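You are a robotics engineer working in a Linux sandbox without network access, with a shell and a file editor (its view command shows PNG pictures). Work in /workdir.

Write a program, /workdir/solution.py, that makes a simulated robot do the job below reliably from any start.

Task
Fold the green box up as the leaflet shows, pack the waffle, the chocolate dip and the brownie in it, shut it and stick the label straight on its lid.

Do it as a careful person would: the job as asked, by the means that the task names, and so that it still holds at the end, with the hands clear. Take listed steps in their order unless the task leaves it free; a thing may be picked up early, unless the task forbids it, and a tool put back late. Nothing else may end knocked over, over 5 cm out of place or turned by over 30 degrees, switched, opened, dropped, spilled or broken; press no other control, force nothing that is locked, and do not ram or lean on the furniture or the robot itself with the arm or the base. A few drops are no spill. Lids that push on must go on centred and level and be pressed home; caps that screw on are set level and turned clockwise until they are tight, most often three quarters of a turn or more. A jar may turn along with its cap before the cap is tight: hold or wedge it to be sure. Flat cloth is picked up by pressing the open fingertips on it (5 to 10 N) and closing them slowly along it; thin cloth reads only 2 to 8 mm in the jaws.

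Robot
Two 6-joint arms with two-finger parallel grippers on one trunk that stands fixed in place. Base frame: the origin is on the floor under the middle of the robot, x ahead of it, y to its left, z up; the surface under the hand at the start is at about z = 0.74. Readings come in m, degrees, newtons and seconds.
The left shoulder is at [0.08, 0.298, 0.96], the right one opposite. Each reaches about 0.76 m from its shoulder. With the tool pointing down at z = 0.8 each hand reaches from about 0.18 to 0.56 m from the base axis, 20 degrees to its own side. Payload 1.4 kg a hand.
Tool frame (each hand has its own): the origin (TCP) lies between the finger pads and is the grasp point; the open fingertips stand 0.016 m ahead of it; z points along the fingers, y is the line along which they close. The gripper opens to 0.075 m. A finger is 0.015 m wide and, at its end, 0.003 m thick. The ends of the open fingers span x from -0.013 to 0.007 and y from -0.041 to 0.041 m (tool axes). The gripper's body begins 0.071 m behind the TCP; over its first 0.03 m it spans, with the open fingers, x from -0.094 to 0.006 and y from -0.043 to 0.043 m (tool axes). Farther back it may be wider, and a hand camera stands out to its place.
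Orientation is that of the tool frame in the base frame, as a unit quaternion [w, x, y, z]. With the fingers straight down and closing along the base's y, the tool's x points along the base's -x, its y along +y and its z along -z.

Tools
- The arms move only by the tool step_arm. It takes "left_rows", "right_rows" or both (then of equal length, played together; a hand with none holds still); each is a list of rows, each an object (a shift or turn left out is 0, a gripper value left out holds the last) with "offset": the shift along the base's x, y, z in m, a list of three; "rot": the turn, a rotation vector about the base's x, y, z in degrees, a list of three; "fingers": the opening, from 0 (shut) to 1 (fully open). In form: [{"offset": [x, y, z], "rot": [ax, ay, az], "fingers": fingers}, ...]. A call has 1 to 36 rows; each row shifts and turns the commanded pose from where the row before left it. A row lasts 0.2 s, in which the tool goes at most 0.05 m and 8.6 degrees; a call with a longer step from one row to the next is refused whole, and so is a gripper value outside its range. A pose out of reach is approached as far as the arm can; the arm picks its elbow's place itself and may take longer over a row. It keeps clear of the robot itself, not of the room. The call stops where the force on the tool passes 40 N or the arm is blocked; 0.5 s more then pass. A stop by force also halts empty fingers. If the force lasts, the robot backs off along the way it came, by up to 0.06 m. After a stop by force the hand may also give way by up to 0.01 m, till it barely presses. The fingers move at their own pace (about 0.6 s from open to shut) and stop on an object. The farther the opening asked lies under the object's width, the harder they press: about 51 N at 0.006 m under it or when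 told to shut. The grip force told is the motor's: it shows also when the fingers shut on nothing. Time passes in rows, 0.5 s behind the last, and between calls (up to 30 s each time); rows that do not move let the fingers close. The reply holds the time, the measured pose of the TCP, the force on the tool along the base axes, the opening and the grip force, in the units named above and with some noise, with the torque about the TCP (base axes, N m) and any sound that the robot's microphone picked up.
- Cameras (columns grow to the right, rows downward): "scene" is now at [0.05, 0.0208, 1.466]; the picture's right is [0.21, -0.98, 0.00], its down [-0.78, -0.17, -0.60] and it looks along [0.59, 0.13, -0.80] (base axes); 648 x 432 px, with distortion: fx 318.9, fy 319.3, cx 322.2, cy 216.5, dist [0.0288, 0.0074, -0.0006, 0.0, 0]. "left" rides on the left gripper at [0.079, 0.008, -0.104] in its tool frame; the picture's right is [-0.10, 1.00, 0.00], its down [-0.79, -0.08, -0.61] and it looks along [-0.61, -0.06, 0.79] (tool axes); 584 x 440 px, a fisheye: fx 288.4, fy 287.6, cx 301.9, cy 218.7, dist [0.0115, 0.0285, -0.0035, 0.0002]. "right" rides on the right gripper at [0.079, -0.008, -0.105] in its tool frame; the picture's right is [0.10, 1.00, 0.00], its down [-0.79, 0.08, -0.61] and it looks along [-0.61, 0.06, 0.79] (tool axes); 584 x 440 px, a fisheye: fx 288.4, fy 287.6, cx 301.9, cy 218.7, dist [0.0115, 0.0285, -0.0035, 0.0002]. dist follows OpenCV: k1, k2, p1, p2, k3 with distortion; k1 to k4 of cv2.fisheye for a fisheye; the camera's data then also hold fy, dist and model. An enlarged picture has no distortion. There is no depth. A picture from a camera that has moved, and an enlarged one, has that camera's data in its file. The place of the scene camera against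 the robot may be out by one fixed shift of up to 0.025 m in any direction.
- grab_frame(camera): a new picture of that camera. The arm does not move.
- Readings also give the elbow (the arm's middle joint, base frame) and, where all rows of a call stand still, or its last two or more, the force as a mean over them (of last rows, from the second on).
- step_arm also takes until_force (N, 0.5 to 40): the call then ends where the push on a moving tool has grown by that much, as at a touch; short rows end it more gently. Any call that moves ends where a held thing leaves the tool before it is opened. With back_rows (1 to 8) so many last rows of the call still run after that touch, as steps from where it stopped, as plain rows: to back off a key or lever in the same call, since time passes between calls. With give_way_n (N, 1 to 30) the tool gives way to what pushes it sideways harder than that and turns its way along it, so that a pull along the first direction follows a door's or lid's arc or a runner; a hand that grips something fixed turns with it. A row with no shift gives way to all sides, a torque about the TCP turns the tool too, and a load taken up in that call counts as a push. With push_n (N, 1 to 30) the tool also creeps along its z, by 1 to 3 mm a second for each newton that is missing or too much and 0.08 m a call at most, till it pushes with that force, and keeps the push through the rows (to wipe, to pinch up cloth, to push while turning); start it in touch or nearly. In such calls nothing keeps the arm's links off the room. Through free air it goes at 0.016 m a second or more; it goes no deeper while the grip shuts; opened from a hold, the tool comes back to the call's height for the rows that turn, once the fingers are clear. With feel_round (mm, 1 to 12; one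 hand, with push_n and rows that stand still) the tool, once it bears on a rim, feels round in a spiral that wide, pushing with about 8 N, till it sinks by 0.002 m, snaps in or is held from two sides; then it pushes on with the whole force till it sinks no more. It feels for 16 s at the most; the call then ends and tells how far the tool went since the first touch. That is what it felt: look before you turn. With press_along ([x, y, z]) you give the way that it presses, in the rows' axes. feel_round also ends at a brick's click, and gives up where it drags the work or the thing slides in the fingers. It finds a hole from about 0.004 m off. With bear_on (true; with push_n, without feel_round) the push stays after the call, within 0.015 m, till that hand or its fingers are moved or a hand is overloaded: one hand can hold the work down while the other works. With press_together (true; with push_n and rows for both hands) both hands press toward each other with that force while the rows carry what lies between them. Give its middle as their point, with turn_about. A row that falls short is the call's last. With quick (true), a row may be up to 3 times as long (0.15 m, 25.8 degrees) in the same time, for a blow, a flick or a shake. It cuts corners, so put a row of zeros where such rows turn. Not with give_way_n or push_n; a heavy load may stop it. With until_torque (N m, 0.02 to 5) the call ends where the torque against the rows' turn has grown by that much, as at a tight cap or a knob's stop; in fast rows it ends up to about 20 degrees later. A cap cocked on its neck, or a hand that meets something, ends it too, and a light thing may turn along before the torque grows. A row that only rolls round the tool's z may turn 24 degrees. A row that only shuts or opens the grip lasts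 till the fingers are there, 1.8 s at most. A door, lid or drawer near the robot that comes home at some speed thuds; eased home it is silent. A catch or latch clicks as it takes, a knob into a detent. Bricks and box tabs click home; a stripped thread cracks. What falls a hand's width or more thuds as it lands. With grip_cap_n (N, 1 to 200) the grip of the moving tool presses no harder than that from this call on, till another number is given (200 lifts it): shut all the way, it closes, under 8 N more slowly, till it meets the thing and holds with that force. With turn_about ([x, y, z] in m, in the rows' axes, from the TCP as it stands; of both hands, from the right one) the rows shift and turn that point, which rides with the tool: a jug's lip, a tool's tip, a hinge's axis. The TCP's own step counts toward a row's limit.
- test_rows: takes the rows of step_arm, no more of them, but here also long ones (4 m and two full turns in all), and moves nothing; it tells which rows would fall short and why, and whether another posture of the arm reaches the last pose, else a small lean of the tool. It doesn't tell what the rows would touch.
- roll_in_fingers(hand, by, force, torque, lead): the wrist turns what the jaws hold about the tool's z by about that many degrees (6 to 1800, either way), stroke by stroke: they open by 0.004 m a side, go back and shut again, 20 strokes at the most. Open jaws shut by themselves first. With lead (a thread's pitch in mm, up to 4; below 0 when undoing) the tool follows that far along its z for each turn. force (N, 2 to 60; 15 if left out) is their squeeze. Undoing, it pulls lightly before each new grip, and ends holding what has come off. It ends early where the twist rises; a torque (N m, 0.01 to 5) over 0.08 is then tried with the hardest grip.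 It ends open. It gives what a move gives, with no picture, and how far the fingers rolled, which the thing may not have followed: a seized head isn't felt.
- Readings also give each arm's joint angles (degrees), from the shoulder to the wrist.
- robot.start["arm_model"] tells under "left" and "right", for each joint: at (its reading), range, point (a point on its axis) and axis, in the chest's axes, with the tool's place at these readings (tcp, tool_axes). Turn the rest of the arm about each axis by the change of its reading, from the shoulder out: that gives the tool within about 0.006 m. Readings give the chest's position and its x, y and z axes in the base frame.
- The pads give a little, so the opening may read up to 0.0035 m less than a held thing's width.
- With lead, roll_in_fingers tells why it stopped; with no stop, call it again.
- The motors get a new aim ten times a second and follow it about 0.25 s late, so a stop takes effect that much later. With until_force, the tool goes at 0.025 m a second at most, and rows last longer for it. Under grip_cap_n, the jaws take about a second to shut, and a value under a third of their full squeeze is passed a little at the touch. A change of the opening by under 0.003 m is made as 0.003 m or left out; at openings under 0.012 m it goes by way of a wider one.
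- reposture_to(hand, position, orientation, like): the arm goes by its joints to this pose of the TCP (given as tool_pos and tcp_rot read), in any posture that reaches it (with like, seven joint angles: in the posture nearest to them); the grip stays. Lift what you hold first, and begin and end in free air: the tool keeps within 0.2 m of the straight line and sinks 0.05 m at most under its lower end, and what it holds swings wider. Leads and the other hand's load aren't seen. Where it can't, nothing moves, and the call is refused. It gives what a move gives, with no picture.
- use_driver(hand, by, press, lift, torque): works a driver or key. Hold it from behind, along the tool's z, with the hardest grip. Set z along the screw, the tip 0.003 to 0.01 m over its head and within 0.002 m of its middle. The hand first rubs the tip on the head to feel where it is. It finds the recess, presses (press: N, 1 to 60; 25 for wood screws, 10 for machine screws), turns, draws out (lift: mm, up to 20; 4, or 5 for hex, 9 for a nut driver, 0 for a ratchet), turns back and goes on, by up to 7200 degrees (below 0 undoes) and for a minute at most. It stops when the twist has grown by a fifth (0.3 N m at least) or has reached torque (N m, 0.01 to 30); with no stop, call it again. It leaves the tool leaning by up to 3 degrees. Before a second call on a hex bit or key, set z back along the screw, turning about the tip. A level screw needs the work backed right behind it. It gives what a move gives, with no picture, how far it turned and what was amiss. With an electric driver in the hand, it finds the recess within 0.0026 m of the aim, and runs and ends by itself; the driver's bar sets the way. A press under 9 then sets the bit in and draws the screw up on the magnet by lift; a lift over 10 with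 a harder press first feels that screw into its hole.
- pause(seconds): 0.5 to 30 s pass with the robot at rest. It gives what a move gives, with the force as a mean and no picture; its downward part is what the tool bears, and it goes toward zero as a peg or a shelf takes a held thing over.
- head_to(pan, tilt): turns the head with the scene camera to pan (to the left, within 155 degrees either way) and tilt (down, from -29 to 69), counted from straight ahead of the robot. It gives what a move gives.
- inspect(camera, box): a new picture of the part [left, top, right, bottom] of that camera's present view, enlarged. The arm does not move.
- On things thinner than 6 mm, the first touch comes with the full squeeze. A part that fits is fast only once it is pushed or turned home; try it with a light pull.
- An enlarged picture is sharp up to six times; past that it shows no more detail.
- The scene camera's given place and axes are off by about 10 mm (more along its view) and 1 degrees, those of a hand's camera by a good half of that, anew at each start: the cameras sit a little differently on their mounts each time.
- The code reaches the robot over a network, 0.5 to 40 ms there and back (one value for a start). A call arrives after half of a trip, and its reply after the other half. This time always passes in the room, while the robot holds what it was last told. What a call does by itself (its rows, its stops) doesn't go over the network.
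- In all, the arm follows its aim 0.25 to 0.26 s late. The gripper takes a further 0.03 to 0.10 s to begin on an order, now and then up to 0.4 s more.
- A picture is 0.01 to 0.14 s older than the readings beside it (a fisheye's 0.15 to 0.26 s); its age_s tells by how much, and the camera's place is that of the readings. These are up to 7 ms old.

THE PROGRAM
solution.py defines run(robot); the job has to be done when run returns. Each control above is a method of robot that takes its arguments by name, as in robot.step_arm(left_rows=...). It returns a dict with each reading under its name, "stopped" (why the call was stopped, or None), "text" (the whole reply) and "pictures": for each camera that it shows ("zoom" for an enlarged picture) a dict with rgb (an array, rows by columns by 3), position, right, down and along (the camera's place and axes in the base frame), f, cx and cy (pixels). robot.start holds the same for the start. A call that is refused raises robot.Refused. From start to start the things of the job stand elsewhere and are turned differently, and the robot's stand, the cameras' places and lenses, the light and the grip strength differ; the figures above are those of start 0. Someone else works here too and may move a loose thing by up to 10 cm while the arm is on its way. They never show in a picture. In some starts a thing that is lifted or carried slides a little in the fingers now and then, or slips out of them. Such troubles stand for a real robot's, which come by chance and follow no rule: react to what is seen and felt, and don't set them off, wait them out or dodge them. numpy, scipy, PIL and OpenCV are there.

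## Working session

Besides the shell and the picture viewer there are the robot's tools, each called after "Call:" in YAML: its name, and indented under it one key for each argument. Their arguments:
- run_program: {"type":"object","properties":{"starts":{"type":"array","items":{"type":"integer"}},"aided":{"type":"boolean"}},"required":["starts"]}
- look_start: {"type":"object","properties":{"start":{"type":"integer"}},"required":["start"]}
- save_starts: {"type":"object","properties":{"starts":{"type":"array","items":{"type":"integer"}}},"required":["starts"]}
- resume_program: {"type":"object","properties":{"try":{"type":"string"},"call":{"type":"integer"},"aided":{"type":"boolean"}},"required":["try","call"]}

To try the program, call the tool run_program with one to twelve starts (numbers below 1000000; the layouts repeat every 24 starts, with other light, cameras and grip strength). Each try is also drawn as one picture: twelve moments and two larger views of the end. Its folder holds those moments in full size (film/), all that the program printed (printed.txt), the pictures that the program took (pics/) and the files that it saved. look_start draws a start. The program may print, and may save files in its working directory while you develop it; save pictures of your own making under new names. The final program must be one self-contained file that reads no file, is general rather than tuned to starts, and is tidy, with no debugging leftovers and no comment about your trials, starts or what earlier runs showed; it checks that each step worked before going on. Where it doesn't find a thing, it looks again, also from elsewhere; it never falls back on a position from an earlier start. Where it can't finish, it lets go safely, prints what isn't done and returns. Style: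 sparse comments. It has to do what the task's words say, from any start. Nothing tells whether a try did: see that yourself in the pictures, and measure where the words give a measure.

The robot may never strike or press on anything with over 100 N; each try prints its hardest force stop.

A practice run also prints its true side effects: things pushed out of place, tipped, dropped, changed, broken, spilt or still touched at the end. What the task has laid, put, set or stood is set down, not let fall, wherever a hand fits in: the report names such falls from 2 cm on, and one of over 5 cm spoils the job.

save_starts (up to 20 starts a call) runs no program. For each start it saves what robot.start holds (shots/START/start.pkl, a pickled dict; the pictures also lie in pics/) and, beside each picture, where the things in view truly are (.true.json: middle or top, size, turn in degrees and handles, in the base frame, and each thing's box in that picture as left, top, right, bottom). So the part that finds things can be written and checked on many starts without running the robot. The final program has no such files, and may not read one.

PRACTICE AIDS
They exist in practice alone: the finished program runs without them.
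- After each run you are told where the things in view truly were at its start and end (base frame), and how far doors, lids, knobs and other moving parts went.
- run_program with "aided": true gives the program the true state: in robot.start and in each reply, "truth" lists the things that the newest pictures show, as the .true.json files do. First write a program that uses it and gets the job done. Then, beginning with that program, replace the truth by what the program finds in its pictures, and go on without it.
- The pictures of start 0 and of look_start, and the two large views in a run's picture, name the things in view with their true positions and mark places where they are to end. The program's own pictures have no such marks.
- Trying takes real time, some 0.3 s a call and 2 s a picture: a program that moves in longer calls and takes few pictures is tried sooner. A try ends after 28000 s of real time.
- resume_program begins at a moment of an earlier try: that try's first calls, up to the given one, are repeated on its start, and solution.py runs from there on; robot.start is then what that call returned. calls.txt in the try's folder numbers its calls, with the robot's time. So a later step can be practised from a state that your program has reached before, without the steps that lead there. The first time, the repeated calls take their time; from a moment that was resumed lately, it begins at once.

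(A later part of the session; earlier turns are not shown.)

```bash
cd /workdir && cat src/80_main.py src/90_run.py && cat src/20_arm.py
```

```text
# ---------------------------------------------------------------- the whole job

class Job(Labeller):
    def until(self, step, arm, crease, low, high=360, tries=10, hold=None):
        """Repeats a step, with the other hand holding the box, till this crease is seen between these angles."""
        for self.attempt in range(tries):
            if low < self.angles[crease] < high:
                return
            (hold or self.hold)(self.other(arm))
            self.trying(step, arm)
            self.park([arm])
            self.look(crease)
        if not low < self.angles[crease] < high:
            raise Trouble("the box's %s panel stays at %.0f degrees" % (crease, self.angles[crease]))

    def fold_left(self):
        L, R = self.arms
        self.until(self.crease_back_ear, L, "bearL", 83)
        if self.angles["front"] < 40:
            self.until(self.lift_front_ear, L, "fearL", 12)
            self.until(self.lift_front_wall, L, "front", 15, tries=2)
            self.until(self.flatten_front_ear, L, "fearL", -90, 15)
        self.mark("wall20")
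        if self.angles["fearL"] < 45:
            self.until(self.overbend_front_wall, L, "front", 83)
        self.until(self.crease_front_ear, L, "fearL", 84)
        self.until(self.lift_side, L, "outerL", 22)
        self.let_go(R)
        self.park([R])

    def fold_right(self):
        R = self.right
        self.until(self.crease_back_ear, R, "bearR", 83)
        self.until(self.crease_front_ear, R, "fearR", 84)
        self.until(self.lift_side, R, "outerR", 22)
        with suppress(Trouble):
            self.until(self.right_front_wall, R, "front", 84.5, 90.5, tries=4)

    def lock_side(self, arm):
        """Rolls a side in till both of its tabs are heard to click."""
        c, holder = "LR"[arm.side > 0], self.other(arm)
        for _ in range(5):
            if arm is self.left:
                self.hold_side(holder, 14, 24)
            done = self.trying(self.roll_side, arm)
            if done:
                self.release(arm, 0.022 if self.clicks >= 2 else 0.04)
            self.park([arm])
            if done and self.clicks >= 2:
                return self.note_locked(c)
            if arm is self.left:
                self.release(holder)
                self.park([holder])
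            self.look("outer%s top%s inner%s" % (c, c, c))
        raise Trouble("the %s side is not locked" % arm.hand)

    def note_locked(self, c):
        self.locked |= {name + c for name in ("outer", "top", "inner", "fear", "bear")}
        if {"outerL", "outerR"} <= self.locked:
            self.locked |= {"front", "back"}
        self.angles.update(dict.fromkeys(self.locked, 90.0), rocked=False)

    def stand_back_wall(self):
        """Ends with the back wall upright in the left hand."""
        L, R = self.arms
        for _ in range(4):
            self.hold(R, (-8, 3, 0), (-0.7, 0.6, -1))
            gripping = self.trying(self.raise_back_wall, L)
            self.release(R, 0, 0.12)
            self.park([R])
            self.look("back")
            if gripping and self.trying(self.trim_back_wall, L) and self.angles["back"] > 83:
                return
            self.release(L, back=0.07)
            self.park([L])
            self.look("back", "bearL")
        raise Trouble("the back wall is not up")

    def lock_sides(self):
        L, R = self.arms
        if L.load.any():
            self.let_go(L)
            self.park([L])
        if "outerR" not in self.locked:
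            self.stand_back_wall()
            self.mark("free")
            self.lock_side(R)
            self.release(L, 0.017, 0.07)
            self.park([L])
            self.look("outerL")
        self.mark("right")
        if "outerL" not in self.locked:
            self.lock_side(L)
        self.retire(R)
        self.look()

    def turn_for_packing(self):
        self.hold_side(self.left)
        self.turn_box(self.left, self.packing_place)
        self.release(self.left)
        self.park()
        self.look()

    def pack_food(self):
        for name in FOOD:
            filled = self.filled()
            for tries in range(11):
                self.survey()
                if name not in self.food:
                    break
                if tries == 10:
                    raise Trouble("the %s is not in the box" % name)
                if gap(self.B, self.packing_place) @ np.array([1, 0.002]) > 0.04:
                    self.turn_for_packing()
                if self.packing(name, self.food[name]):
                    self.trying(self.pack, name)
                else:
                    self.trying(self.move_aside, name, apply(self.B, patch(mm(260, 200), 0.03)))
                self.park([self.left])
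            self.packed.add(name)
            if self.filled() < filled + 0.0003:
                print("The %s is no longer outside the box, but doesn't show in it." % name)

    def fold_wing(self, arm):
        if self.angles["wing" + "LR"[arm.side > 0]] < 40:
            self.swing_wing(arm)
            self.park([arm])
            self.look("wing" + "LR"[arm.side > 0])
        self.squeeze_wing(arm)

    def fold_wings(self):
        for arm, wing in ((self.right, "wingR"), (self.left, "wingL")):
            if self.angles[wing] <= 87:
                self.retire(arm)
                self.look()
                self.until(self.fold_wing, arm, wing, 87, hold=self.hold_in_place)

    def shut_lid(self):
        L, R = self.arms
        for self.attempt in range(4):
            if self.angles["lid"] > 40:
                break
            self.hold_in_place(R)
            if self.trying(self.swing_tuck, L):
                self.release(R)
                if self.trying(self.clasp_lid, R):
                    self.park([L])
                    self.mark("clasped")
                    if self.attempt == 3 or not self.tuck_shows_unbent():
                        self.trying(self.lower_lid, R)
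                    else:
                        self.release(R, 0.03, 0.07)
                self.park([R])
            self.retire(L)
            self.look("lid")
        for _ in range(3 * (self.angles["lid"] > 40)):
            self.trying(self.press_lid, R)
            self.park([R])
            self.look("lid")
            if self.angles["lid"] > 88:
                return
        raise Trouble("the lid is not shut")

    def plans_for_label(self):
        """Turns the shut box a little first if one pinch can't well serve both at the feeder and on its lid."""
        def rating(B):
            return max((plan[0] for plan in self.label_plans(B)), default=-500)

        for _ in range(2):
            self.survey()
            now = rating(self.B)
            if now > -5:
                break
            then, arm = max(((rating(self.B @ pose(mm(0, 12, 0), rz(12 * arm.side))), arm) for arm in self.arms), key=lambda r: r[0])
            if then < now + 10:
                break
            self.trying(self.nudge, arm)
            self.park()
            self.look()
        return self.label_plans(self.B)

    def stick_label(self):
        self.park()
        for self.attempt in range(7):
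            if self.label_on_lid():
                self.trying(self.rub_label, self.right)
                self.park()
                return
            plans = self.plans_for_label()
            if not plans:
                raise Trouble("the label is out of reach")
            _, arm, take, lay, pins = plans[self.attempt // 2 % len(plans)]
            note("label plan", arm.hand, take, lay, len(plans))
            if self.trying(self.peel_label, arm, take):
                self.trying(self.lay_label, arm, lay, pins)
            self.park()
            self.look()
        raise Trouble("the label is not on the lid")

    def let_all_go(self):
        for arm in self.arms:
            with suppress(Trouble, self.robot.Refused):
                self.retire(arm)

    def persist(self, step):
        """Does a step; after trouble, both hands let go and it is taken up again from what is then seen."""
        for tries in range(3):
            try:
                if tries and self.B is not None:
                    self.look(*self.unseen, *["back"] * ("back" not in self.locked and self.angles["back"] > 20))
                return step()
            except (Trouble, self.robot.Refused) as trouble:
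                note("TROUBLE", trouble, re.findall(r", in (\w+)", traceback.format_exc()))
                self.let_all_go()
                if tries == 2:
                    raise Trouble(trouble)

    def work(self):
        tasks = {"fold the box": (self.get_bearings, self.survey, self.choose_place, self.arrange, self.fold_left, self.fold_right, self.lock_sides),
                 "pack the food": (self.turn_for_packing, self.pack_food),
                 "shut the box": (self.fold_wings, self.shut_lid),
                 "stick the label on": (self.stick_label,)}
        for k, steps in enumerate(tasks.values()):
            try:
                for step in steps:
                    self.persist(step)
            except Trouble as trouble:
                print("Not done: %s (%s)." % (", ".join(list(tasks)[k:]), trouble))
                return
        print("The box is packed, shut and labelled.")
def run(robot):
    Job(robot).work()
# ---------------------------------------------------------------- arms

class Trouble(Exception):
    pass


class Stopped(Trouble):
    pass


FRICTION = np.radians([0.15, 1.1, 0.85, 0.6, 0.65, 0.55])
PLAY = np.radians([-0.12, -0.06, 0.02, -0.05, -0.14, -0.2])
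SAG = np.radians([0.0, 0.04, 0.05, 0.5, 0.1, 0.04])
SOFTNESS = 1 / np.array([80.0, 80.0, 80.0, 10.5, 10.5, 10.5])
OPEN = 0.075
TIP = np.array([0.0, 0.0, 0.016])
PALM = np.array([0.0, 0.0, -0.071])
HAND = np.array([(x, y * s, z) for s in (-1, 1) for x, y, z in (
    (0, 40, 16), (7, 58, -60), (-94, 43, -71), (-94, 43, -101), (94, 22, -92), (94, 22, -120))]) / 1000
FINGER = np.array([(x, y, 16 - b) for b in range(0, 88, 4) for x in np.linspace(7, -8 - b, 6) for y in (0, 3 + b / 4)]) / 1000
# Balls that stand for the hand: place in the tool frame, then the radius kept from the trunk and from the other arm.
BALLS = np.array([(0, 0, 0, -58, 17), (3, 38, 12, -54, 5), (3, -38, 12, -54, 5), (-45, 0, -86, 1, 15),
                  (-85, 35, -86, -31, 16), (-85, -35, -86, -31, 16), (0, 35, -86, -33, 8), (0, -35, -86, -33, 8),
                  (79, 0, -104, -39, 14), (-44, 0, -140, -35, 31), (40, 0, -120, -53, 10),
                  (0, 0, 0, -25, 34), (0, 0, 0, -19, 46), (0, 0, 0, -5, 51)]) / 1000


# Balls that enclose the hand: place in the tool frame and radius.
HULL = np.array([(x, y, -90, 23) for x in (-74, -44, -14) for y in (-24, 24)]
                + [(-44, 0, -128, 36), (-44, 0, -165, 36), (79, 0, -106, 23), (40, 0, -120, 14)]
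                + [(x, y * s, z, r) for s in (-1, 1) for x, y, z, r in ((0, 30, 6, 12), (-8, 30, -22, 15), (-14, 30, -50, 18), (-46, 30, -56, 16))]) / 1000


def beyond(a, b):
    return np.hypot(np.maximum(a, 0), np.maximum(b, 0)) + np.minimum(np.maximum(a, b), 0)


class Arm:
    """One arm: what it was told, where its motors are, and where the tool then truly is."""

    def __init__(self, start, hand):
        self.hand = hand
        self.side = -1 if hand == "left" else 1
        self.chain = Chain(start, hand)
        self.told = read_pose(start, hand)
        self.q = read_joints(start, hand)
        self.aim = self.q.copy()
        self.way = np.zeros(6)
        self.trim = np.zeros(6)
        self.load = np.zeros(3)
        self.contact = TIP
        self.cargo = np.zeros((0, 3))
        self.strain = np.zeros(6)
        self.offsets = np.zeros(6)
        self.base = np.eye(4)
        self.mount = inv(self.told) @ View(start["pictures"][hand]).T
        self.goal = self.true_pose(self.q)
        self.read(start)

    def read(self, reply):
        self.q = self.chain.ik(read_pose(reply, self.hand), read_joints(reply, self.hand))[0]
        self.force = np.array(reply[self.hand + "_wrist_force"], float)
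        self.width, self.squeeze = reply[self.hand + "_grip_width"], reply[self.hand + "_grasp_force"]

    def gravity(self, q):
        T, P, A = self.chain.frames(q)
        links = [((P[1] + P[2]) / 2, 1.5), ((P[2] + P[3]) / 2, 1.0), ((P[3] + P[4]) / 2, 0.45),
                 ((P[4] + P[5]) / 2, 0.4), (apply(T, [-0.04, 0, -0.09]), 0.75)]
        places = np.array([p for p, _ in links])
        weights = 9.81 * np.array([m for _, m in links])
        torque = np.zeros(6)
        for i in range(1, 6):
            lever = weights[i - 1:] @ (places[i - 1:] - P[i])
            torque[i] = A[i, 1] * lever[0] - A[i, 0] * lever[1]
        return torque

    def flex(self, q, way):
        return SAG * (self.gravity(q) - self.strain) + PLAY * way

    def true_pose(self, q):
        return self.base @ self.chain.fk(q + self.offsets + self.flex(q, self.way))

    @property
    def T(self):
        return self.true_pose(self.q)

    @property
    def lag(self):
        return apply(self.goal, TIP) - apply(self.T, TIP)

    def solve(self, T, q):
        """Motor angles that put the tool at T, and by how much they miss it."""
        goal = inv(self.base) @ T
        for _ in range(2):
            shift = self.offsets + SAG * self.gravity(q)
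            q, miss = self.chain.ik(goal, q + shift, (-0.06, -0.06))
            q = q - shift
        over = np.maximum(self.chain.low + 0.02 - q, q - self.chain.high + 0.02).max()
        return np.clip(q, self.chain.low, self.chain.high), max(miss, 0.15 * over)

    def command(self):
        q = self.aim + (FRICTION - PLAY) * self.way + self.trim + (SOFTNESS + SAG) * self.strain
        return self.chain.fk(np.clip(q, self.chain.low, self.chain.high))

    def step_to(self, T, load, ease=2.0):
        """The command that brings the tool to T and has it push there with the force `load`."""
        q, miss = self.solve(T, self.aim)
        if miss > 0.001:
            q = self.nearest(T, self.aim, 0.35)
            d, a = gap(self.true_pose(q), T)
            if d > 0.012 or a > 20:
                raise Trouble("a place is out of the %s arm's reach" % self.hand)
        strain = self.chain.jacobian(q)[1].T @ np.r_[load, np.cross(T[:3, :3] @ self.contact, load)]
        change = q - self.aim + 0.5 * SOFTNESS * (strain - self.strain)
        self.way = np.clip(self.way + np.clip(change / np.radians(0.1), -ease, ease), -1, 1)
        self.trim = self.trim * np.exp(-np.abs(q - self.aim) / np.radians(8))
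        self.aim, self.goal, self.load, self.strain = q, T, load, strain
        return self.command()

    def correct(self):
        """Shift the command so that joints stuck short of their aim get there."""
        error = self.aim - PLAY * self.way + SAG * self.strain - self.q
        off = np.abs(error) > np.radians([0.08, 0.08, 0.08, 0.2, 0.2, 0.4])
        turning = off & (error * self.way < 0.5 * np.abs(error))
        self.trim = np.clip(self.trim + np.where(off, error, 0) * np.where(turning, 0.0, 1.0), -0.03, 0.03)
        self.trim = np.where(turning, 0.5 * self.trim - 0.15 * FRICTION * np.sign(error), self.trim)
        self.way = np.where(off, np.sign(error), self.way)
        return self.command()

    def eased(self, T, axis, elbow=50):
        """T, leaned about this axis through the fingertips as far as it takes to keep the elbow bent."""
        tip, start = apply(T, TIP), np.r_[self.aim[0], 0.9, 1.3, 0.7, self.aim[4:]]
        for lean in range(0, 40, 2):
            leaned = hinge(tip, axis, np.radians(lean)) @ T
            q, miss = self.solve(leaned, start)
            if miss < 0.001 and q[2] > np.radians(elbow):
                break
        return leaned

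    def nearest(self, T, q, shy=1.0):
        """Motor angles well inside their ranges that bring the tool to T's place, turned as nearly like it as can be."""
        shift = self.offsets + SAG * self.gravity(q)
        margin = shy * np.radians([[3, 3, 26, 5, 4, 3], [3, 3, 4, 7, 4, 3]]) + [shift, -shift]
        return self.chain.ik(inv(self.base) @ T, q + shift, margin, 0.03)[0] - shift

    def route(self, stops):
        """Joint angles along straight lines through free air, bent where the joints can't follow them."""
        path, A = [self.aim], self.goal
        for B in stops:
            last, turns = self.nearest(B, self.posture(B)), path[-1:]
            for T in line(A, B, 0.04, 7.0):
                turns.append(self.nearest(T, turns[-1]))
            if np.abs(turns[-1] - last).max() > 0.2 or np.abs(np.diff(turns, axis=0)).max() > 0.35:
                turns = np.linspace(path[-1], last, int(np.abs(last - path[-1]).max() / 0.1) + 2)
            path += list(turns[1:])
            A = self.true_pose(path[-1])
        return path[1:]

    def posture(self, T):
        """A first guess at the joints for T."""
        x, y, _ = T[:3, 3] - 0.15 * T[:3, 2] - self.chain.points[0]
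        turn = np.arctan2(y, x)
        out, across = rz(np.degrees(turn))[:, :2].T @ T[:3, 2]
        q = np.r_[self.side * turn, 0.7, 1.5, 0.9 - np.arctan2(out, -T[2, 2]), np.arccos(self.side * across), 0]
        R = self.chain.fk(q)[:3, :3].T @ T[:3, :3]
        q[5] = self.side * np.arctan2(R[1, 0], R[0, 0])
        return self.chain.ik(T, np.clip(q, self.chain.low, self.chain.high))[0]

    def balls(self, q):
        T, P, _ = self.chain.frames(q)
        return np.r_[apply(T, BALLS[:-3, :3]), P[3:5], [(3 * P[3] + P[2]) / 4]]

    def hull(self, q):
        """Centres and radii of balls that enclose the hand and the forearm."""
        T, P, A = self.chain.frames(q)
        arm = [P[4] - self.side * d * A[4] for d in (0, 0.025, 0.05)] + [P[3] + k * (P[2] - P[3]) for k in (0, 0.2, 0.4)]
        return np.r_[apply(T, HULL[:, :3]), arm, apply(T, self.cargo)], np.r_[HULL[:, 3], [0.036] * 3, [0.046] * 3, [0.012] * len(self.cargo)]

    def room(self, q, obstacles):
        centres, radii = self.hull(q)
        return obstacles.query(centres)[0] - radii

    def comfort(self, T, q=None):
        """Joints for T, and the least room (degrees or mm) to the joints' ends, the trunk and the table."""
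        q, miss = self.solve(T, self.posture(T) if q is None else q)
        if miss > 0.001:
            return q, -10 - 1000 * miss
        x, y, z = self.balls(q).T
        trunk = np.minimum(beyond(x - 0.224, z - 0.911), beyond(np.hypot(x - 0.065, np.abs(y) - 0.3) - 0.118, z - 1.064))
        joints = np.degrees(np.minimum(q - self.chain.low, self.chain.high - q)) - [0, 0, 25, 0, 12, 0]
        return q, min(joints.min(), 1000 * (trunk - BALLS[:, 3]).min() - 10, 1000 * (z[-3:].min() - TABLE) - 45,
                      1000 * (apply(T, HAND[np.abs(HAND[:, 2]) > 0.05])[:, 2].min() - TABLE) - 3)

    def restart(self, reply):
        """After a stop the robot aims at where the arm is."""
        self.told, self.aim = read_pose(reply, self.hand), self.q.copy()
        self.way, self.trim, self.strain, self.load = np.zeros(6), np.zeros(6), np.zeros(6), np.zeros(3)
        self.goal = self.T

    def reaches(self, poses, q=None):
        q = self.aim if q is None else q
        for T in poses:
            q, miss = self.solve(T, q)
            if miss > 0.001:
                return None
        return q


def line(A, B, step=0.03, turn=6.0):
    d, a = gap(A, B)
    n = int(max(1, np.ceil(d / step), np.ceil(a / turn)))
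    return [blend(A, B, (i + 1) / n) for i in range(n)]


def through(A, poses, step=0.03, turn=6.0):
    path = []
    for B in poses:
        path += line(A, B, step, turn)
        A = B
    return path


def ramp(points, steps):
    """These tuples of numbers joined up, with no change larger than `steps`; the first is left out."""
    return [p for a, b in zip(points, points[1:]) for p in np.linspace(a, b, int(np.abs(np.subtract(b, a) / steps).max()) + 2)[1:]]


def shifted(T, d):
    return pose(T[:3, 3] + d, T[:3, :3])


def raised(T, dz):
    return shifted(T, [0, 0, dz])


def lifted(T, clear):
    """T, raised till all of the hand is this high over the table."""
    return raised(T, max(0.0, TABLE + clear - apply(T, HAND)[:, 2].min()))


SHORTFALL = re.compile(r"(left|right) hand out of reach.*?\(row (\d+):.*?short by ([\d.]+) m and ([\d.]+) deg")


def as_row(A, B, fingers):
    row = {"offset": (B[:3, 3] - A[:3, 3]).tolist(), "rot": np.degrees(logm(B[:3, :3] @ A[:3, :3].T)).tolist()}
    return row if fingers is None else {**row, "fingers": float(fingers)}


class Rig:
    """The robot: plays paths of true tool poses on either or both arms."""

    def __init__(self, robot):
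        self.robot = robot
        self.left, self.right = self.arms = [Arm(robot.start, hand) for hand in HANDS]
        self.reply = robot.start
        self.clicks = 0
        self.adrift = set()

    def other(self, arm):
        return self.right if arm is self.left else self.left

    def apart(self, joints):
        """The room between the two arms, with these joints for either."""
        left, right = (arm.balls(joints.get(arm, arm.aim)) for arm in self.arms)
        return (np.linalg.norm(left[:, None] - right, axis=-1) - BALLS[:, 4, None] - BALLS[:, 4]).min()

    def take(self, reply):
        self.reply = reply
        self.clicks += sum(row.count("click") for row in reply["text"].splitlines() if row.startswith("heard"))
        for arm in self.arms:
            arm.read(reply)

    def send(self, commands, skips=8, **options):
        """commands: {arm: [(commanded pose, fingers), ...]}, all equally long. Rows that fall short are skipped."""
        tracks = {arm: [(arm.told, None)] for arm in commands}
        for stage in zip(*commands.values()):
            gaps = [gap(track[-1][0], T) for track, (T, _) in zip(tracks.values(), stage)]
            n = int(max(max(1, np.ceil(d / 0.049), np.ceil(a / 8.4)) for d, a in gaps))
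            for track, (T, fingers) in zip(tracks.values(), stage):
                track += [(blend(track[-1][0], T, (i + 1) / n), fingers) for i in range(n)]
        total = len(track) - 1
        count = min(total, 36)
        self.take(self.robot.step_arm(**{arm.hand + "_rows": [as_row(A, *b) for (A, _), b in zip(track, track[1:count + 1])]
                                         for arm, track in tracks.items()}, **options))
        if self.reply["stopped"]:
            self.adrift |= {*HANDS}
        if "left the tool" in (self.reply["stopped"] or "") and skips:
            row = min(int(re.search(r"row (\d+)", self.reply["stopped"] + " row 1")[1]), total)
            rest = {arm: tracks[arm][row:] if arm in tracks else [(arm.told, None)] * (total + 1 - row) for arm in self.arms}
            for arm in self.arms:
                arm.told = read_pose(self.reply, arm.hand)
            return self.send(rest, skips - 1, **options)
        if self.reply["stopped"]:
            why, holding = self.reply["stopped"], {arm: (arm.goal, 0.8 * arm.load) for arm in self.arms if arm not in commands}
            for arm in self.arms:
                arm.restart(self.reply)
            for arm, (T, load) in holding.items():
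                if load.any():
                    self.play({arm: [T] * 3}, loads={arm: load})
            raise Stopped(why)
        short = {hand: (int(row), 1000 * float(d) + float(a)) for hand, row, d, a in SHORTFALL.findall(self.reply["text"])}
        self.adrift |= {*short}
        count = min([count] + [row for row, _ in short.values()])
        for arm, track in tracks.items():
            before, arm.told = track[count - 1][0], track[count][0]
            if arm.hand in short:
                arm.told = blend(arm.told, before, min(1.0, short[arm.hand][1] / (gap(before, arm.told) @ np.array([1000, 1]) + 0.01)))
        if short and not skips:
            for arm in commands:
                arm.restart(self.reply)
                arm.told = tracks[arm][count - 1][0]
            raise Stopped("the arms can't follow a path")
        if count < total:
            self.send({arm: track[count + 1:] for arm, track in tracks.items()}, skips - bool(short), **options)

    def find_aim(self, arm):
        """After a stop the robot's aim is not quite known; it lies midway between where small swings to either side end."""
        if arm.hand in self.adrift:
            ends, swing = [], 1.5 * FRICTION + 0.005
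            self.adrift.discard(arm.hand)
            for ways in ((-1, -1, 1, 1), (-1, -1)):
                self.send({arm: [(arm.chain.fk(arm.aim + way * swing), None) for way in ways]})
                ends.append(arm.q)
            note("aim", arm.hand, 1000 * (arm.chain.fk(np.mean(ends, 0) - swing)[:3, 3] - arm.told[:3, 3]), gap(arm.chain.fk(np.mean(ends, 0) - swing), arm.told)[1])
            arm.told, arm.aim = arm.chain.fk(np.mean(ends, 0) - swing), arm.q.copy()
            arm.way, arm.trim = -np.ones(6), np.zeros(6)

    def keep_apart(self, moves):
        """Whether the robot would let the arms make these moves (arm, pose, load), one after the other."""
        twins, rows = {arm: copy(arm) for arm in self.arms}, {hand + "_rows": [] for hand in HANDS}
        for mover, T, load in moves:
            for arm, twin in twins.items():
                before = twin.told
                if arm is mover:
                    twin.aim = twin.nearest(T, twin.posture(T))
                    with suppress(Trouble):
                        twin.told = twin.step_to(T, np.asarray(load, float))
                rows[arm.hand + "_rows"].append(as_row(before, twin.told, None))
        return "other arm" not in self.robot.test_rows(**rows)["text"]

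    def play(self, paths, fingers=None, loads={}, ease=2.0, **options):
        """paths: {arm: [true poses]}, one pose a row; the shorter one waits at its end. Loads change evenly."""
        n = max(len(p) for p in paths.values())
        commands, before = {}, [dict(vars(arm)) for arm in self.arms]
        for arm in {*paths, *loads}:
            path = list(paths.get(arm, [arm.goal]))
            path += path[-1:] * (n - len(path))
            f = fingers.get(arm) if isinstance(fingers, dict) else fingers if arm in paths else None
            forces = np.linspace(arm.load, np.asarray(loads.get(arm, arm.load), float), n + 1)[1:]
            try:
                steps = [arm.step_to(T, load, ease) for T, load in zip(path, forces)]
            except Trouble:
                for each, state in zip(self.arms, before):
                    vars(each).update(state)
                raise
            commands[arm] = list(zip(steps, f if np.ndim(f) else [f] * n))
        self.send(commands, **options)

    def bear(self, loads, rows=4):
        self.play({arm: [arm.goal] * rows for arm in loads}, loads=loads)

    def settle(self, arms, tolerance=0.001, tries=4):
        for _ in range(tries):
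            late = [arm for arm in arms if gap(arm.T, arm.goal)[0] > tolerance]
            if not late:
                break
            self.send({arm: [(arm.correct(), None)] * 2 for arm in late})

    def insist(self, arm, tolerance, newtons, tries=6):
        """Pushes harder, up to this force, till the fingertips are at their goal; False if they don't get there."""
        for _ in range(tries):
            if np.linalg.norm(arm.lag) < tolerance:
                break
            J = arm.chain.jacobian(arm.q)[1][:3]
            load = arm.load + 0.6 * np.linalg.solve(J * SOFTNESS @ J.T, arm.lag)
            self.bear({arm: load * min(1.0, newtons / np.linalg.norm(load))}, 2)
        return np.linalg.norm(arm.lag) < tolerance

    def go(self, goals, fingers=None, step=0.035, turn=6.5, tolerance=None, **options):
        """goals: {arm: pose or list of poses}, joined by straight lines."""
        paths = {arm: through(arm.goal, g if isinstance(g, list) else [g], step, turn) for arm, g in goals.items()}
        self.play(paths, fingers, **options)
        if tolerance:
            self.settle(list(goals), tolerance)

    def grip(self, arm, fingers, **options):
        for _ in range(3):
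            before = arm.width
            self.send({arm: [(arm.told, fingers)] * 3}, **options)
            if abs(arm.width - before) < 0.002 or abs(arm.width - fingers * OPEN) < 0.004:
                break
```

```bash
cd /workdir && cat src/50_job.py src/52_watch.py exp/dev.py exp/eye.py
```

```text
# ---------------------------------------------------------------- the job

HEAD_TILT = 57


def tool(tip, along, camera):
    """Tool pose with the fingertips at tip, the fingers along `along` and the camera's side toward `camera`."""
    z = unit(along)
    x = unit(np.asarray(camera, float) - z * np.dot(camera, z))
    R = np.array([x, np.cross(z, x), z]).T
    return pose(np.asarray(tip, float) - R @ TIP, R)


class Cell(Rig):
    """The robot with its cameras."""

    def __init__(self, robot):
        super().__init__(robot)
        self.scene_fix = np.eye(4)
        self.B = None
        self.angles = dict.fromkeys(CREASES, 0.0)
        self.locked, self.packed, self.food, self.misses = set(), set(), {}, {}
        self.flat = {"wingL", "wingR", "tuck"}
        self.attempt, self.unseen = 0, ()

    def force(self, *newtons):
        return self.B[:3, :3] @ np.array(newtons, float)

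    def rest_pose(self, arm):
        return pose([0.24, -0.47 * arm.side, 0.99], rz(-25 * arm.side) @ DOWN)

    def obstacles(self):
        return cKDTree(box_points(self.B, self.angles))

    def transit(self, arm, first, last):
        """Poses from here to `first`, and on to `last` by a way that keeps the arm off the box and the other arm."""
        if self.B is None:
            return [arm.true_pose(q) for q in arm.route([first, last])]
        obstacles = self.obstacles()
        A, C = first[:3, 3], last[:3, 3]
        near, out = min(A[0], C[0], self.B[0, 3]), -arm.side * max(-arm.side * A[1], -arm.side * C[1])
        ways = [[]] + [[pose([max(near - back, 0.28), out - arm.side * wide, max(A[2], C[2]) + up], blend(first, last, s)[:3, :3])]
                       for back, wide, up in ((0.03, 0, 0), (0.07, 0.04, 0.02), (0.11, 0.09, 0.04)) for s in (1, 0)]
        ways += [[shifted(first, [-back, 0, up]), shifted(last, [-back, 0, up])] for back, up in ((0.04, 0.03), (0, 0.07), (-0.05, 0))]
        ways += [[shifted(last, [ahead, -arm.side * 0.12, 0])] for ahead in (0, 0.05)]
        inner = min(A, C, key=lambda p: np.linalg.norm(p - self.B[:3, 3]))

        def beside(wide, back, up, s):
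            return pose(np.maximum(inner + self.force(arm.side * wide, -back, up), [0.28, -1, 0]), blend(first, last, s)[:3, :3])

        ways += [[beside(wide, back, up, s)] for back, up in ((0.07, 0), (0.12, 0.02)) for wide in (0.1, 0.17, 0.03) for s in (0.5, inner is C)]
        for x in np.random.default_rng(0).uniform((0.2, 0, 0, 0, 0.04, 0.02, 0), (0.36, 0.12, 0.06, 1, 0.18, 0.12, 0.04), (30, 7)):
            ways.append([beside(*x[:4]), beside(*x[4:], inner is C)][::1 if inner is C else -1])
        best = -np.inf, None
        for via in ways:
            path = arm.route([first, *via, last])
            start = np.argmin([gap(arm.true_pose(q), first) @ np.array([1, 0.001]) for q in path])
            rooms = np.array([np.r_[arm.room(q, obstacles), self.apart({arm: q}) + 0.01] for q in path[start:]])
            spare = (rooms - np.minimum(0.018, np.minimum(rooms[0], rooms[-1]) - 0.004)).min()
            best = max(best, (spare, path), key=lambda b: b[0])
            if spare >= 0:
                break
        self.trace_route(arm, [w is via for w in ways].index(True), best[0], rooms)
        return [arm.true_pose(q) for q in best[1]]

    def park(self, arms=None, fingers=None):
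        try:
            self.play({arm: self.transit(arm, lifted(arm.goal, 0.16), self.rest_pose(arm)) for arm in arms or self.arms}, fingers)
            for arm in arms or self.arms:
                self.find_aim(arm)
        except Trouble:
            for arm in arms or self.arms:
                self.unwind(arm)

    def unwind(self, arm):
        """Lifts a hand that can't follow its path, and has the robot take it to rest by its joints."""
        T = self.rest_pose(arm)
        with suppress(Trouble):
            self.send({arm: [(shifted(arm.told, [0.02, 0, 0.1]), None)]})
        with suppress(self.robot.Refused):
            x, y, z, w = Rotation.from_matrix(T[:3, :3]).as_quat()
            self.take(self.robot.reposture_to(hand=arm.hand, position=T[:3, 3].tolist(), orientation=[w, x, y, z],
                                              like=np.insert(np.degrees(arm.posture(T)), 2, 0).tolist()))
        arm.restart(self.reply)

    def approach(self, arm, T, fingers, clear=0.11, tolerance=0.0015):
        """Up, across at a height of `clear` over the table, and down to T, slowly at the end."""
        path = self.transit(arm, lifted(arm.goal, clear), lifted(raised(T, 0.025), clear))
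        self.play({arm: path}, fingers, {arm: np.zeros(3)})
        self.find_aim(arm)
        self.play({arm: line(path[-1], raised(T, 0.025), 0.04, 7) + line(raised(T, 0.025), T, 0.006)})
        if tolerance:
            self.settle([arm], tolerance)

    def release(self, arm, opening=0.022, back=0.09):
        """Takes the load off, opens the jaws a little more and draws the hand back along the fingers."""
        arm.contact = TIP
        self.play({arm: [arm.T] * 3}, loads={arm: np.zeros(3)})
        if opening:
            self.grip(arm, min(1.0, (arm.width + opening) / OPEN), grip_cap_n=200)
        self.go({arm: arm.goal @ pose([0, 0, -back])})

    def retire(self, arm):
        """Lets go of what this hand holds, unless it is at rest, and takes it out of the way."""
        if gap(arm.goal, self.rest_pose(arm))[0] > 0.03:
            with suppress(Trouble):
                self.release(arm)
            self.park([arm])

    def trying(self, step, *args):
        """Does a step; where it is stopped or out of reach, the hands that made it draw back."""
        busy = [arm for arm in args if isinstance(arm, Arm)] or self.arms
        try:
            step(*args)
            return True
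        except Trouble as trouble:
            note("trying", trouble)
            for arm in busy:
                for back in (0.06, 0.03):
                    with suppress(Trouble):
                        self.release(arm, 0.012, back)
                        break
            return False

    def scene(self):
        view = View(self.robot.grab_frame(camera="scene")["pictures"]["scene"])
        view.T = self.scene_fix @ view.T
        return view

    def zoom(self, points, margin=12):
        """An enlarged scene picture of these points."""
        pixels = self.wide.project(points)
        low = np.maximum(pixels.min(0) - margin, 0)
        high = np.minimum(pixels.max(0) + margin, self.wide.size - 1)
        view = View(self.robot.inspect(camera="scene", box=[int(v) for v in (*low, *high)])["pictures"]["zoom"])
        view.T = self.scene_fix @ view.T
        return view

    def hand_view(self, arm):
        view = View(self.robot.grab_frame(camera=arm.hand)["pictures"][arm.hand])
        view.T = arm.T @ arm.mount
        return view

    def sight_poses(self, arm, B):
        """Varied poses from which the hand's camera sees the blank."""
        rng = np.random.default_rng(3)
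        middle = apply(B, mm(0, 50, 0))
        poses = []
        for roll in (-75, -50, -25, 0, 0, 25, 50, 75, 95):
            for _ in range(300):
                R = (rx(arm.side * rng.uniform(-5, 50)) @ ry(rng.uniform(-40, 15))
                     @ rz(arm.side * (roll + rng.uniform(-12, 12))) @ DOWN)
                T = pose([rng.uniform(0.28, 0.48), -arm.side * rng.uniform(-0.06, 0.2), rng.uniform(0.865, 0.90)], R)
                eye = T @ arm.mount
                look = eye[:3, 2]
                spot = eye[:3, 3] + look * (TABLE - eye[2, 3]) / min(look[2], -0.01)
                if (look[2] < -0.55 and eye[2, 3] > 0.9 and np.linalg.norm(spot - middle) < 0.15
                        and arm.reaches(line(poses[-1] if poses else self.rest_pose(arm), T, 0.1, 25)) is not None):
                    poses.append(T)
                    break
        return poses

    def sights_of_blank(self, arm, B):
        sights = []
        for T in self.sight_poses(arm, B):
            self.play({arm: line(arm.goal, T, 0.045, 7.5) + [T]})
            view = self.hand_view(arm)
            seen = camera_from_blank(view, B)
            if seen is not None:
                sights.append((arm.q.copy(), arm.way.copy(), seen, view))
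        self.park([arm])
        return sights

    def calibrate(self):
        """Uses the flat blank as a target for all three cameras; it has to lie still till they have all seen it."""
        self.park(fingers=1.0)
        for self.pan in (0, 0, 12, -12):
            self.robot.head_to(pan=self.pan, tilt=HEAD_TILT)
            self.wide = self.scene()
            B = find_blank(self.wide)
            scene_in_blank = camera_from_blank(self.wide, B)
            if scene_in_blank is None:
                continue
            sights = {arm: self.sights_of_blank(arm, B) for arm in self.arms}
            note("sights", [len(s) for s in sights.values()])
            if min(map(len, sights.values())) >= 4 and gap(B, find_blank(self.scene())) @ np.array([1, 0.002]) < 0.016:
                break
        else:
            raise Trouble("the flat box was not found")
        tips = {arm: fingertips([s[3] for s in sights[arm]], arm.mount) for arm in self.arms}
        self.B = calibrate(self.arms, sights, tips, scene_in_blank, self.wide.T, B)
        self.correct_scene(self.B @ scene_in_blank @ inv(self.wide.T))

    def correct_scene(self, T):
        self.scene_fix, self.wide.T = T @ self.scene_fix, T @ self.wide.T
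# ---------------------------------------------------------------- keeping track of things

MOVES_WITH = {"front": ["front", "fearL", "fearR"], "outerL": ["outerL topL"], "outerR": ["outerR topR"], "lid": ["lid tuck"]}


class Watcher(Cell):
    def hidden(self, view):
        """Where the arms, or food in the box, may cover the box in a scene picture."""
        centres, radii = [], []
        for arm in self.arms:
            T, P = arm.T, arm.chain.frames(arm.q)[1]
            centres += [apply(T, np.r_[HULL[:, :3], np.linspace(mm(0, 0, -135), mm(75, 0, -112), 5)]),
                        np.linspace(P[4], P[3], 3), np.linspace(P[3], P[2], 9), np.linspace(P[2], P[1], 9)]
            radii += [HULL[:, 3] + 0.012, [0.022] * 5, [0.075] * 3, [0.06] * 18]
        mask = balls_mask(view, np.concatenate(centres), np.concatenate(radii))
        if "front" in self.locked:
            cv2.fillConvexPoly(mask, cv2.convexHull(view.project(apply(self.B, mm(*product((-92, 92), (-45, 52), (10, 66))))).astype(np.int32)), 1)
        return mask

    def sight(self, groups):
        """Fits the box to an enlarged picture of it; False if too little of it shows where it should."""
        room = apply(self.B, mm(*product((-200, 200), (-160,), (0,)), *product((-190, 190), (130,), (156,))))
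        view = self.zoom(np.r_[box_points(self.B, self.angles), room], 8)
        B, angles, there, missing = Sighting(view, self.hidden(view)).fit(self.B, self.angles, groups, self.locked | self.flat)
        self.trace_sight(view, groups, B, angles, there, missing)
        if there > 40 + 1.5 * missing:
            self.B, self.angles = B, angles
            return True
        return False

    def look(self, *creases):
        """Finds the box's place and shape anew, after these creases have been worked on."""
        groups = [group for name in creases for group in MOVES_WITH.get(name, [name])]
        self.flat -= {*" ".join(groups).split()}
        self.unseen = ()
        if self.sight(groups):
            return
        for _ in range(2):
            view, before = self.scene(), self.B
            self.B = Sighting(view, self.hidden(view)).locate(self.B, self.angles, 45, range(-60, 61, 5))
            if self.sight(groups):
                return
            self.B = before
            self.park([arm for arm in self.arms if not arm.load.any()])
        self.unseen = creases
        raise Trouble("the box can't be made out")

    def get_bearings(self):
        self.calibrate()
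        B = self.B
        self.look()
        if gap(B, self.B)[0] < 0.006:
            self.correct_scene(B @ inv(self.B))
            self.B = B
        self.table_front = table_edge(self.wide, 0, np.arange(0.45, 0.15, -0.003), np.arange(-0.4, 0.5, 0.01))
        self.table_left = table_edge(self.wide, 1, np.arange(0.45, 0.8, 0.003), np.arange(0.4, 0.75, 0.01))
        note("table", self.table_front, self.table_left)

    def on_table(self, P):
        return (P[..., 0] > self.table_front) & (P[..., 0] < 0.9) & (P[..., 1] < self.table_left) & (P[..., 1] > -0.58)

    def views(self):
        """Scene pictures: the usual one first, then, if more are asked for, with the head turned."""
        yield self.scene()
        try:
            for pan in (25, -25):
                self.robot.head_to(pan=pan, tilt=HEAD_TILT - 5)
                yield self.scene()
        finally:
            self.robot.head_to(pan=self.pan, tilt=HEAD_TILT)

    def survey(self):
        """Finds the box, the label on its feeder, and the food outside the box; hidden food keeps its last place."""
        def outside(P):
            return self.on_table(P) & ((distance(self.B, mm(206, 123), P) > 0.01) | ("front" not in self.locked))

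        self.look()
        food, label = {}, None
        for view in self.views():
            food = {**find_food(view, outside), **food}
            label = find_label(view, self.on_table) if label is None else label
            if label is not None and {*food, *self.packed} == {*FOOD}:
                break
        self.food = {name: F for name, F in self.food.items() if name not in self.packed} | food
        self.packed -= {*food}
        self.trace_survey(view, label)
        if label is None:
            raise Trouble("the label is not to be seen on its feeder")
        self.label, self.feeder = label, label @ inv(LABEL_ON_FEEDER)

    def own_fingers(self, arm, view):
        mask = np.zeros(view.light.shape, np.uint8)
        for s in (-1, 1):
            pixels = view.project(apply(arm.T, (FINGER + [0, arm.width / 2, 0]) * [1, s, 1]))
            cv2.fillConvexPoly(mask, cv2.convexHull(pixels.astype(np.int32)), 1)
        return cv2.dilate(mask, square(13))

    def as_reached(self, name, F):
        """Where the left arm finds food that the scene camera sees at F; far out, the two may differ by centimetres."""
        seen, found = self.misses.get(name, (F, F))
        return found @ inv(seen) @ F if gap(F, seen)[0] < 0.008 else F

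    def look_closely(self, name):
        """Where the left hand's camera sees this food; None unless that is about where it was expected."""
        view, seen = self.hand_view(self.left), self.food[name]
        expected = self.as_reached(name, seen)
        step, F = MARKS[name].fit(view, food_layer(view, name), expected, self.own_fingers(self.left, view))
        self.trace_close(view, name, step, F)
        F = raised(F, TABLE - F[2, 3])
        if step < 0.35 or gap(F, seen)[0] > 0.04:
            del self.food[name]
            return None
        self.misses[name] = seen, F
        return F if gap(F, expected)[0] < 0.016 else None

    def look_at_label(self, arm):
        view = self.hand_view(arm)
        step, F = MARKS["label"].fit(view, paper_layer(view, self.label[:3, 3]), self.label, self.own_fingers(arm, view))
        self.trace_close(view, "label", step, F)
        if step < 0.33 or gap(F, self.label)[0] > 0.025:
            return False
        self.label = F
        return True

    def look_at_top(self):
        return self.zoom(apply(self.B, mm(*product((-130, 130), (-80, 80), (0, 70)))))

    def filled(self):
        """The area of the open box's floor that shows covered."""
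        view = self.look_at_top()
        pixels = view.project(apply(self.B, patch(mm(176, 76), 0.002) + mm(0, 12, 17)))
        area = 0.176 * 0.076 * np.mean(view.sample(view.greenness, pixels) < 0.08)
        self.trace_top(view, area * 1e4)
        return area

    def label_on_lid(self):
        view, mark = self.look_at_top(), MARKS["label"]
        layer = between(view.greenness, 0.2, 0.08)
        match, F = find_shape(view, layer, self.B[2, 3] + LID_TOP, mark.patches, yaw_of(self.B) + np.arange(-90, 90, 5),
                              lambda P: distance(self.B, mm(150, 80), P) < 0)
        if match > 0.45:
            self.label = mark.fit(view, layer, raised(F, CARD + LID_TOP))[1]
        self.trace_top(view, match)
        return match > 0.45
import pickle, base64, os, traceback, time, zlib
np.set_printoptions(linewidth=200, suppress=True, precision=1)
LOG = open('log.txt', 'w')
def note(*a):
    print('[%d]' % Dev.n, *[np.round(x, 2) if isinstance(x, (float, np.floating, np.ndarray)) else x for x in a], file=LOG, flush=True)
def moved(r):
    new={t['name'].replace('green box ', ''): t for t in r.get('truth',[])}
    return ' '.join('%s=%.0f'%(SHORT[k],t['now']) for k,t in new.items() if k in SHORT and k in Dev.truth and abs(t['now']-Dev.truth[k]['now'])>0.7)
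class Dev:
    n = 0
    moves = []
    job = None
    truth = {}
    known = {}
    def __init__(self, robot): self.r = robot; self.start = robot.start; self.Refused = robot.Refused
    def __getattr__(self, name):
        def call(**k):
            Dev.n += 1
            r = getattr(self.r, name)(**k)
            if r.get('stopped'): note('STOPPED', r['stopped'])
            extra = [l for l in r['text'].splitlines() if not l.startswith(('t:', 'left_', 'right_', 'chest', 'head pan', 'left joints', 'right joints', 'stops so far', 'stopped in'))]
            if name == 'step_arm' and extra: note('TEXT', *[re.sub(r' hand out of reach.*?\(row (\d+): (the arm would )?', r' r\1 ', e).replace(' degrees)', '').replace('short by ', '') for e in extra])
            if name == 'step_arm' and Dev.job is not None:
                for a in Dev.job.arms:
                    if a.hand + '_rows' in k: Dev.moves.append((a.hand, a.told.copy(), read_pose(r, a.hand), read_joints(r, a.hand), r[a.hand + '_wrist_force'], r[a.hand + '_ft_torque'], a.aim.copy(), a.way.copy(), Dev.n, a.goal.copy(), a.strain.copy(), r[a.hand + '_grip_width'], moved(r) + ' oF%.0f' % np.linalg.norm(r[Dev.job.other(a).hand + '_wrist_force'])))
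            if 'truth' in r: Dev.truth = {t['name'].replace('green box ', ''): t for t in r['truth']}; Dev.known.update({k: dict(t, call=Dev.n) for k, t in Dev.truth.items()})
            return r
        return call
def ckpt(job, name):
    r = job.robot; job.robot = None; job.reply = None
    w = job.wide; keep = {k: w.__dict__.pop(k) for k in ('rgb', 'light', 'green', 'greenness', 'warmth', 'yellowness') if k in w.__dict__}
    d = dict(job.__dict__); d['arms'] = [dict(a.__dict__, chain=a.chain.__dict__) for a in job.arms]; d.pop('left'); d.pop('right'); d['wide'] = dict(w.__dict__)
    pickle.dump((Dev.n, d), open('ck_%s.pkl' % name, 'wb')); job.robot = r; w.__dict__.update(keep)
    note('CKPT', name, 'call', Dev.n)
def restore(cls, robot, blob):
    Dev.n, d = pickle.loads(blob)
    job = cls.__new__(cls); job.__dict__.update(d); job.robot = robot; job.clicks = 0
    def mk(c, dd):
        o = c.__new__(c); o.__dict__.update(dd); return o
    job.arms = [mk(Arm, dict(dict(load=np.zeros(3), strain=np.zeros(6), contact=TIP, cargo=np.zeros((0, 3))), **dict(a, chain=mk(Chain, a['chain'])))) for a in d['arms']]; job.left, job.right = job.arms; job.wide = mk(View, d['wide'])
    return job
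SHORT = {'front wall': 'F', 'back wall': 'B', 'lid': 'lid', 'tuck flap': 'tuck'}
for s_ in ('left', 'right'):
    for a_, b_ in (('front ear', 'fe'), ('back ear', 'be'), ('outer wall', 'o'), ('wall top', 't'), ('inner wall', 'i'), ('lid wing', 'w')): SHORT[s_ + ' ' + a_] = b_ + s_[0].upper()
SHOW = []
def truth_line():
    t = Dev.truth
    if 'green box' not in t: return ''
    b = t['green box']
    return 'box %s %.0f tilt %s | ' % (b['centre'], b['yaw'], b['tilt']) + ' '.join('%s=%.0f' % (SHORT[k], t[k]['now']) for k in SHORT if k in t and abs(t[k]['now'])>0.5 and (SHORT[k] in SHOW or not SHOW))
def arm_line(job, arms=None):
    return ' '.join('%s tip %s err %s F %s g%.1f w%.0f' % (a.hand[0], np.round(apply(inv(job.B) @ a.T, TIP) * 1000, 1), np.round(job.B[:3, :3].T @ (apply(a.T, TIP) - apply(a.goal, TIP)) * 1000, 1), np.round(job.B[:3, :3].T @ a.force), a.squeeze, a.width * 1000) for a in (job.arms if arms is None else arms))
SNAPS = []
def snap(job, name, pts=None, cam=None, arms=None):
    if cam: v = job.hand_view(cam)
    else: v = job.zoom(apply(job.B, (np.array([[-200, -130, 0], [200, -130, 0], [-200, 150, 150], [200, 150, 150]]) if pts is None else np.array(pts)) / 1000))
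    im = cv2.resize(v.rgb[:, :, ::-1], (648, 436)); im = (255 * (im / 255.) ** 0.7).astype(np.uint8)
    cv2.putText(im, name, (5, 20), 0, 0.7, (0, 255, 255), 2); SNAPS.append(im)
    note(name, truth_line(), arm_line(job, arms))
    return v
def sheet():
    for k in range(0, len(SNAPS), 9):
        ims = SNAPS[k:k + 9]; ims = ims + [np.zeros_like(ims[0])] * (-len(ims) % 3)
        g = np.vstack([np.hstack(ims[i:i + 3]) for i in range(0, len(ims), 3)])
        cv2.imwrite('sheet%d.jpg' % (k // 9), cv2.resize(g, None, fx=0.8, fy=0.8, interpolation=cv2.INTER_AREA))
def run(robot):
    robot = Dev(robot); cls = globals().get('Aided', Job)
    try:
        job = restore(cls, robot, zlib.decompress(base64.b64decode(CK))) if 'CK' in globals() else cls(robot)
        Dev.job = job
        experiment(job)
    except Exception:
        note(traceback.format_exc())
    try: ckpt(job, 'end')
    except Exception: pass
    sheet(); pickle.dump(Dev.moves, open('moves.pkl', 'wb'))
def closeup(job, arm, name, point, half=22):
    v = View(job.robot.start['pictures'][arm.hand]) if False else None
    if not hasattr(job, 'fish'):
        w = job.hand_view(arm); job.fish = dict(f=w.f, c=w.c, model=w.model, dist=w.dist)
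    w = View.__new__(View); w.__dict__.update(job.fish)
    p = w.project(np.array([point]), arm.mount)[0]
    r = job.robot.inspect(camera=arm.hand, box=[int(p[0] - half * 1.5), int(p[1] - half), int(p[0] + half * 1.5), int(p[1] + half)])
    im = cv2.resize(np.asarray(r['pictures']['zoom']['rgb'])[:, :, ::-1], (648, 436)); im = (255 * (im / 255.) ** 0.6).astype(np.uint8)
    cv2.putText(im, name, (5, 20), 0, 0.7, (0, 255, 255), 2); SNAPS.append(im)
NAMES = {'front wall': 'front', 'back wall': 'back', 'lid': 'lid', 'tuck flap': 'tuck'}
for s_, c_ in (('left', 'L'), ('right', 'R')):
    for a_, b_ in (('front ear', 'fear'), ('back ear', 'bear'), ('outer wall', 'outer'), ('wall top', 'top'), ('inner wall', 'inner'), ('lid wing', 'wing')): NAMES[s_ + ' ' + a_] = b_ + c_
def true_B():
    t = Dev.truth; b = t['green box']
    P, Q = [(0, 0)], [b['centre'][:2]]
    for k, p in (('front wall', (0, -61.6)), ('back wall', (0, 61.6)), ('left outer wall', (-103.3, 0)), ('right outer wall', (103.3, 0))):
        if k in t: P.append(p); Q.append(t[k]['pivot'][:2])
    P, Q = np.array(P) / 1000, np.array(Q)
    f = least_squares(lambda x: np.r_[((P @ rz(x[2])[:2, :2].T + x[:2] - Q) * 1000).ravel(), wrap(x[2] - b['yaw'])], [*b['centre'][:2], b['yaw']]).x
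    return pose([f[0], f[1], TABLE + CARD], rz(f[2]))
def tlook(j, tag='', arms=None, pic=None):
    """dev: pose and angles from the truth"""
    if pic is None: j.scene()
    else: snap(j, tag, pic, arms=arms or [])
    if not hasattr(j, 'toff'): j.toff = j.B @ inv(true_B()); note('toff', j.toff[:3, 3] * 1000)
    if 'green box' in Dev.truth: j.B = j.toff @ true_B()
    for k, n in NAMES.items():
        if k in Dev.truth: j.angles[n] = Dev.truth[k]['now']
    if pic is None: note(tag, truth_line(), arm_line(j, arms) if arms else '')
STEPS='get_bearings survey choose_place arrange fold_left fold_right lock_sides turn_for_packing pack_food fold_wings shut_lid stick_label'.split()
TALL=[[-200,-160,0],[200,-160,0],[-190,130,260],[190,130,260]]
def things_line():
    return ' '.join('%s%s,%.0f,t%s'%(k[0],np.round(np.array(t['centre'])*1000).astype(int).tolist(),t['yaw'],t['tilt']) for k,t in Dev.truth.items() if k in ('waffle','brownie','chocolate dip','label'))
def record(j,view,tag,**more):
    Dev.k=getattr(Dev,'k',0)+1
    d=dict(tag=tag,rgb=cv2.imencode('.png',view.rgb)[1],view={k:getattr(view,k) for k in ('T','f','c','model','dist','size')},B=j.B,angles=dict(j.angles),truth=Dev.truth,known=dict(Dev.known),call=Dev.n,toff=getattr(j,'toff',np.eye(4)),arms=[(a.T,a.width,a.chain.frames(a.q)[1]) for a in j.arms],before=(j.B,dict(j.angles)),locked=set(j.locked),**more)
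    pickle.dump(d,open('v%03d_%03d.pkl'%(Dev.n,Dev.k),'wb'))
def mmxy(F): return np.round(F[:2,3]*1000).astype(int).tolist()
class Aided(Job):
    def trace(j,tag='',arm=None):
        note(tag,things_line() if tag.split(' ')[0] in 'gripped set touch pulled over laid off pinned'.split() or tag=='pushed' else truth_line(),arm_line(j,[arm]) if arm else '')
    def trace_route(j,arm,n,spare,rooms):
        if n or spare<0: note('route',arm.hand,'via',n,'spare %.0f'%(spare*1000),'least %.0f'%(rooms.min()*1000))
    def mark(j,name): ckpt(j,name)
    def trace_sight(j,view,groups,B,A,there,missing):
        err=''
        if 'green box' in Dev.truth:
            if not hasattr(j,'toff'): j.toff=j.B@inv(true_B()); note('toff',j.toff[:3,3]*1000,'%.1f'%wrap(yaw_of(j.B)-yaw_of(true_B())))
            Bt=j.toff@true_B(); e=np.r_[(B[:2,3]-Bt[:2,3])*1000,wrap(yaw_of(B)-yaw_of(Bt))]
            if np.abs(e).max()>2.2: err='ERR%s'%np.round(e).astype(int).tolist()
        T={n:Dev.truth[k]['now'] for k,n in NAMES.items() if k in Dev.truth}; S={n:SHORT[k] for k,n in NAMES.items()}
        shown=['%s=%.0f'%(S[n],A[n])+('/%.0f'%T[n] if n in T and (abs(T[n]-A[n])>3 or n in ' '.join(groups)) else '')+'!'*int(n in T and abs(T[n]-A[n])>9) for n in CREASES if n not in j.locked and (abs(A[n])>2 or abs(T.get(n,0))>9)]
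        note('look',','.join(groups),mmxy(B),'%.0f'%yaw_of(B),err,*shown,'ROCKED'*bool(A.get('rocked')),'%.0f/%.0f'%(there,missing),'' if there>40+1.5*missing else 'BAD')
        record(j,view,'look',groups=groups,after=(B,A))
    def off(j,k,F):
        if k not in Dev.truth or not hasattr(j,'toff'): return ''
        t=Dev.truth[k]; G=j.toff@pose(t['centre'],rz(t['yaw']))
        return 'e%.0f/%.0f'%(1000*np.linalg.norm(G[:2,3]-F[:2,3]),wrap(2*(yaw_of(G)-yaw_of(F)))/2*(k[0]!='c'))
    def trace_survey(j,view,label):
        note('survey',*['%s%s,%.0f %s'%(k[0],mmxy(F),yaw_of(F),j.off(k,F)) for k,F in {**j.food,**({} if label is None else {'label':label})}.items()],'packed',*[n[0] for n in j.packed])
        record(j,view,'survey')
    def trace_close(j,view,name,step,F):
        G=j.label if name=='label' else j.as_reached(name,j.food[name])
        note('close',name,'%.2f'%step,np.round((F[:3,3]-G[:3,3])*1000),'%.1f'%wrap(yaw_of(F)-yaw_of(G))); record(j,view,'close '+name,guess=G)
    def trace_top(j,view,x):
        note('top %.2f'%x,things_line()); record(j,view,'top')
def experiment(j):
    j.attempt=0
    try:
        for name in STEPS[STEPS.index(globals().get('FROM','get_bearings')):STEPS.index(globals().get('TO','stick_label'))+1]:
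            note('==',name,'cpu %.0f'%time.process_time()); j.persist(getattr(j,name)); ckpt(j,name)
        note('DONE')
    except Trouble as e: note('GAVE UP',e)
    if j.B is not None: snap(j,'end',TALL,arms=[]); note('things',things_line())
```

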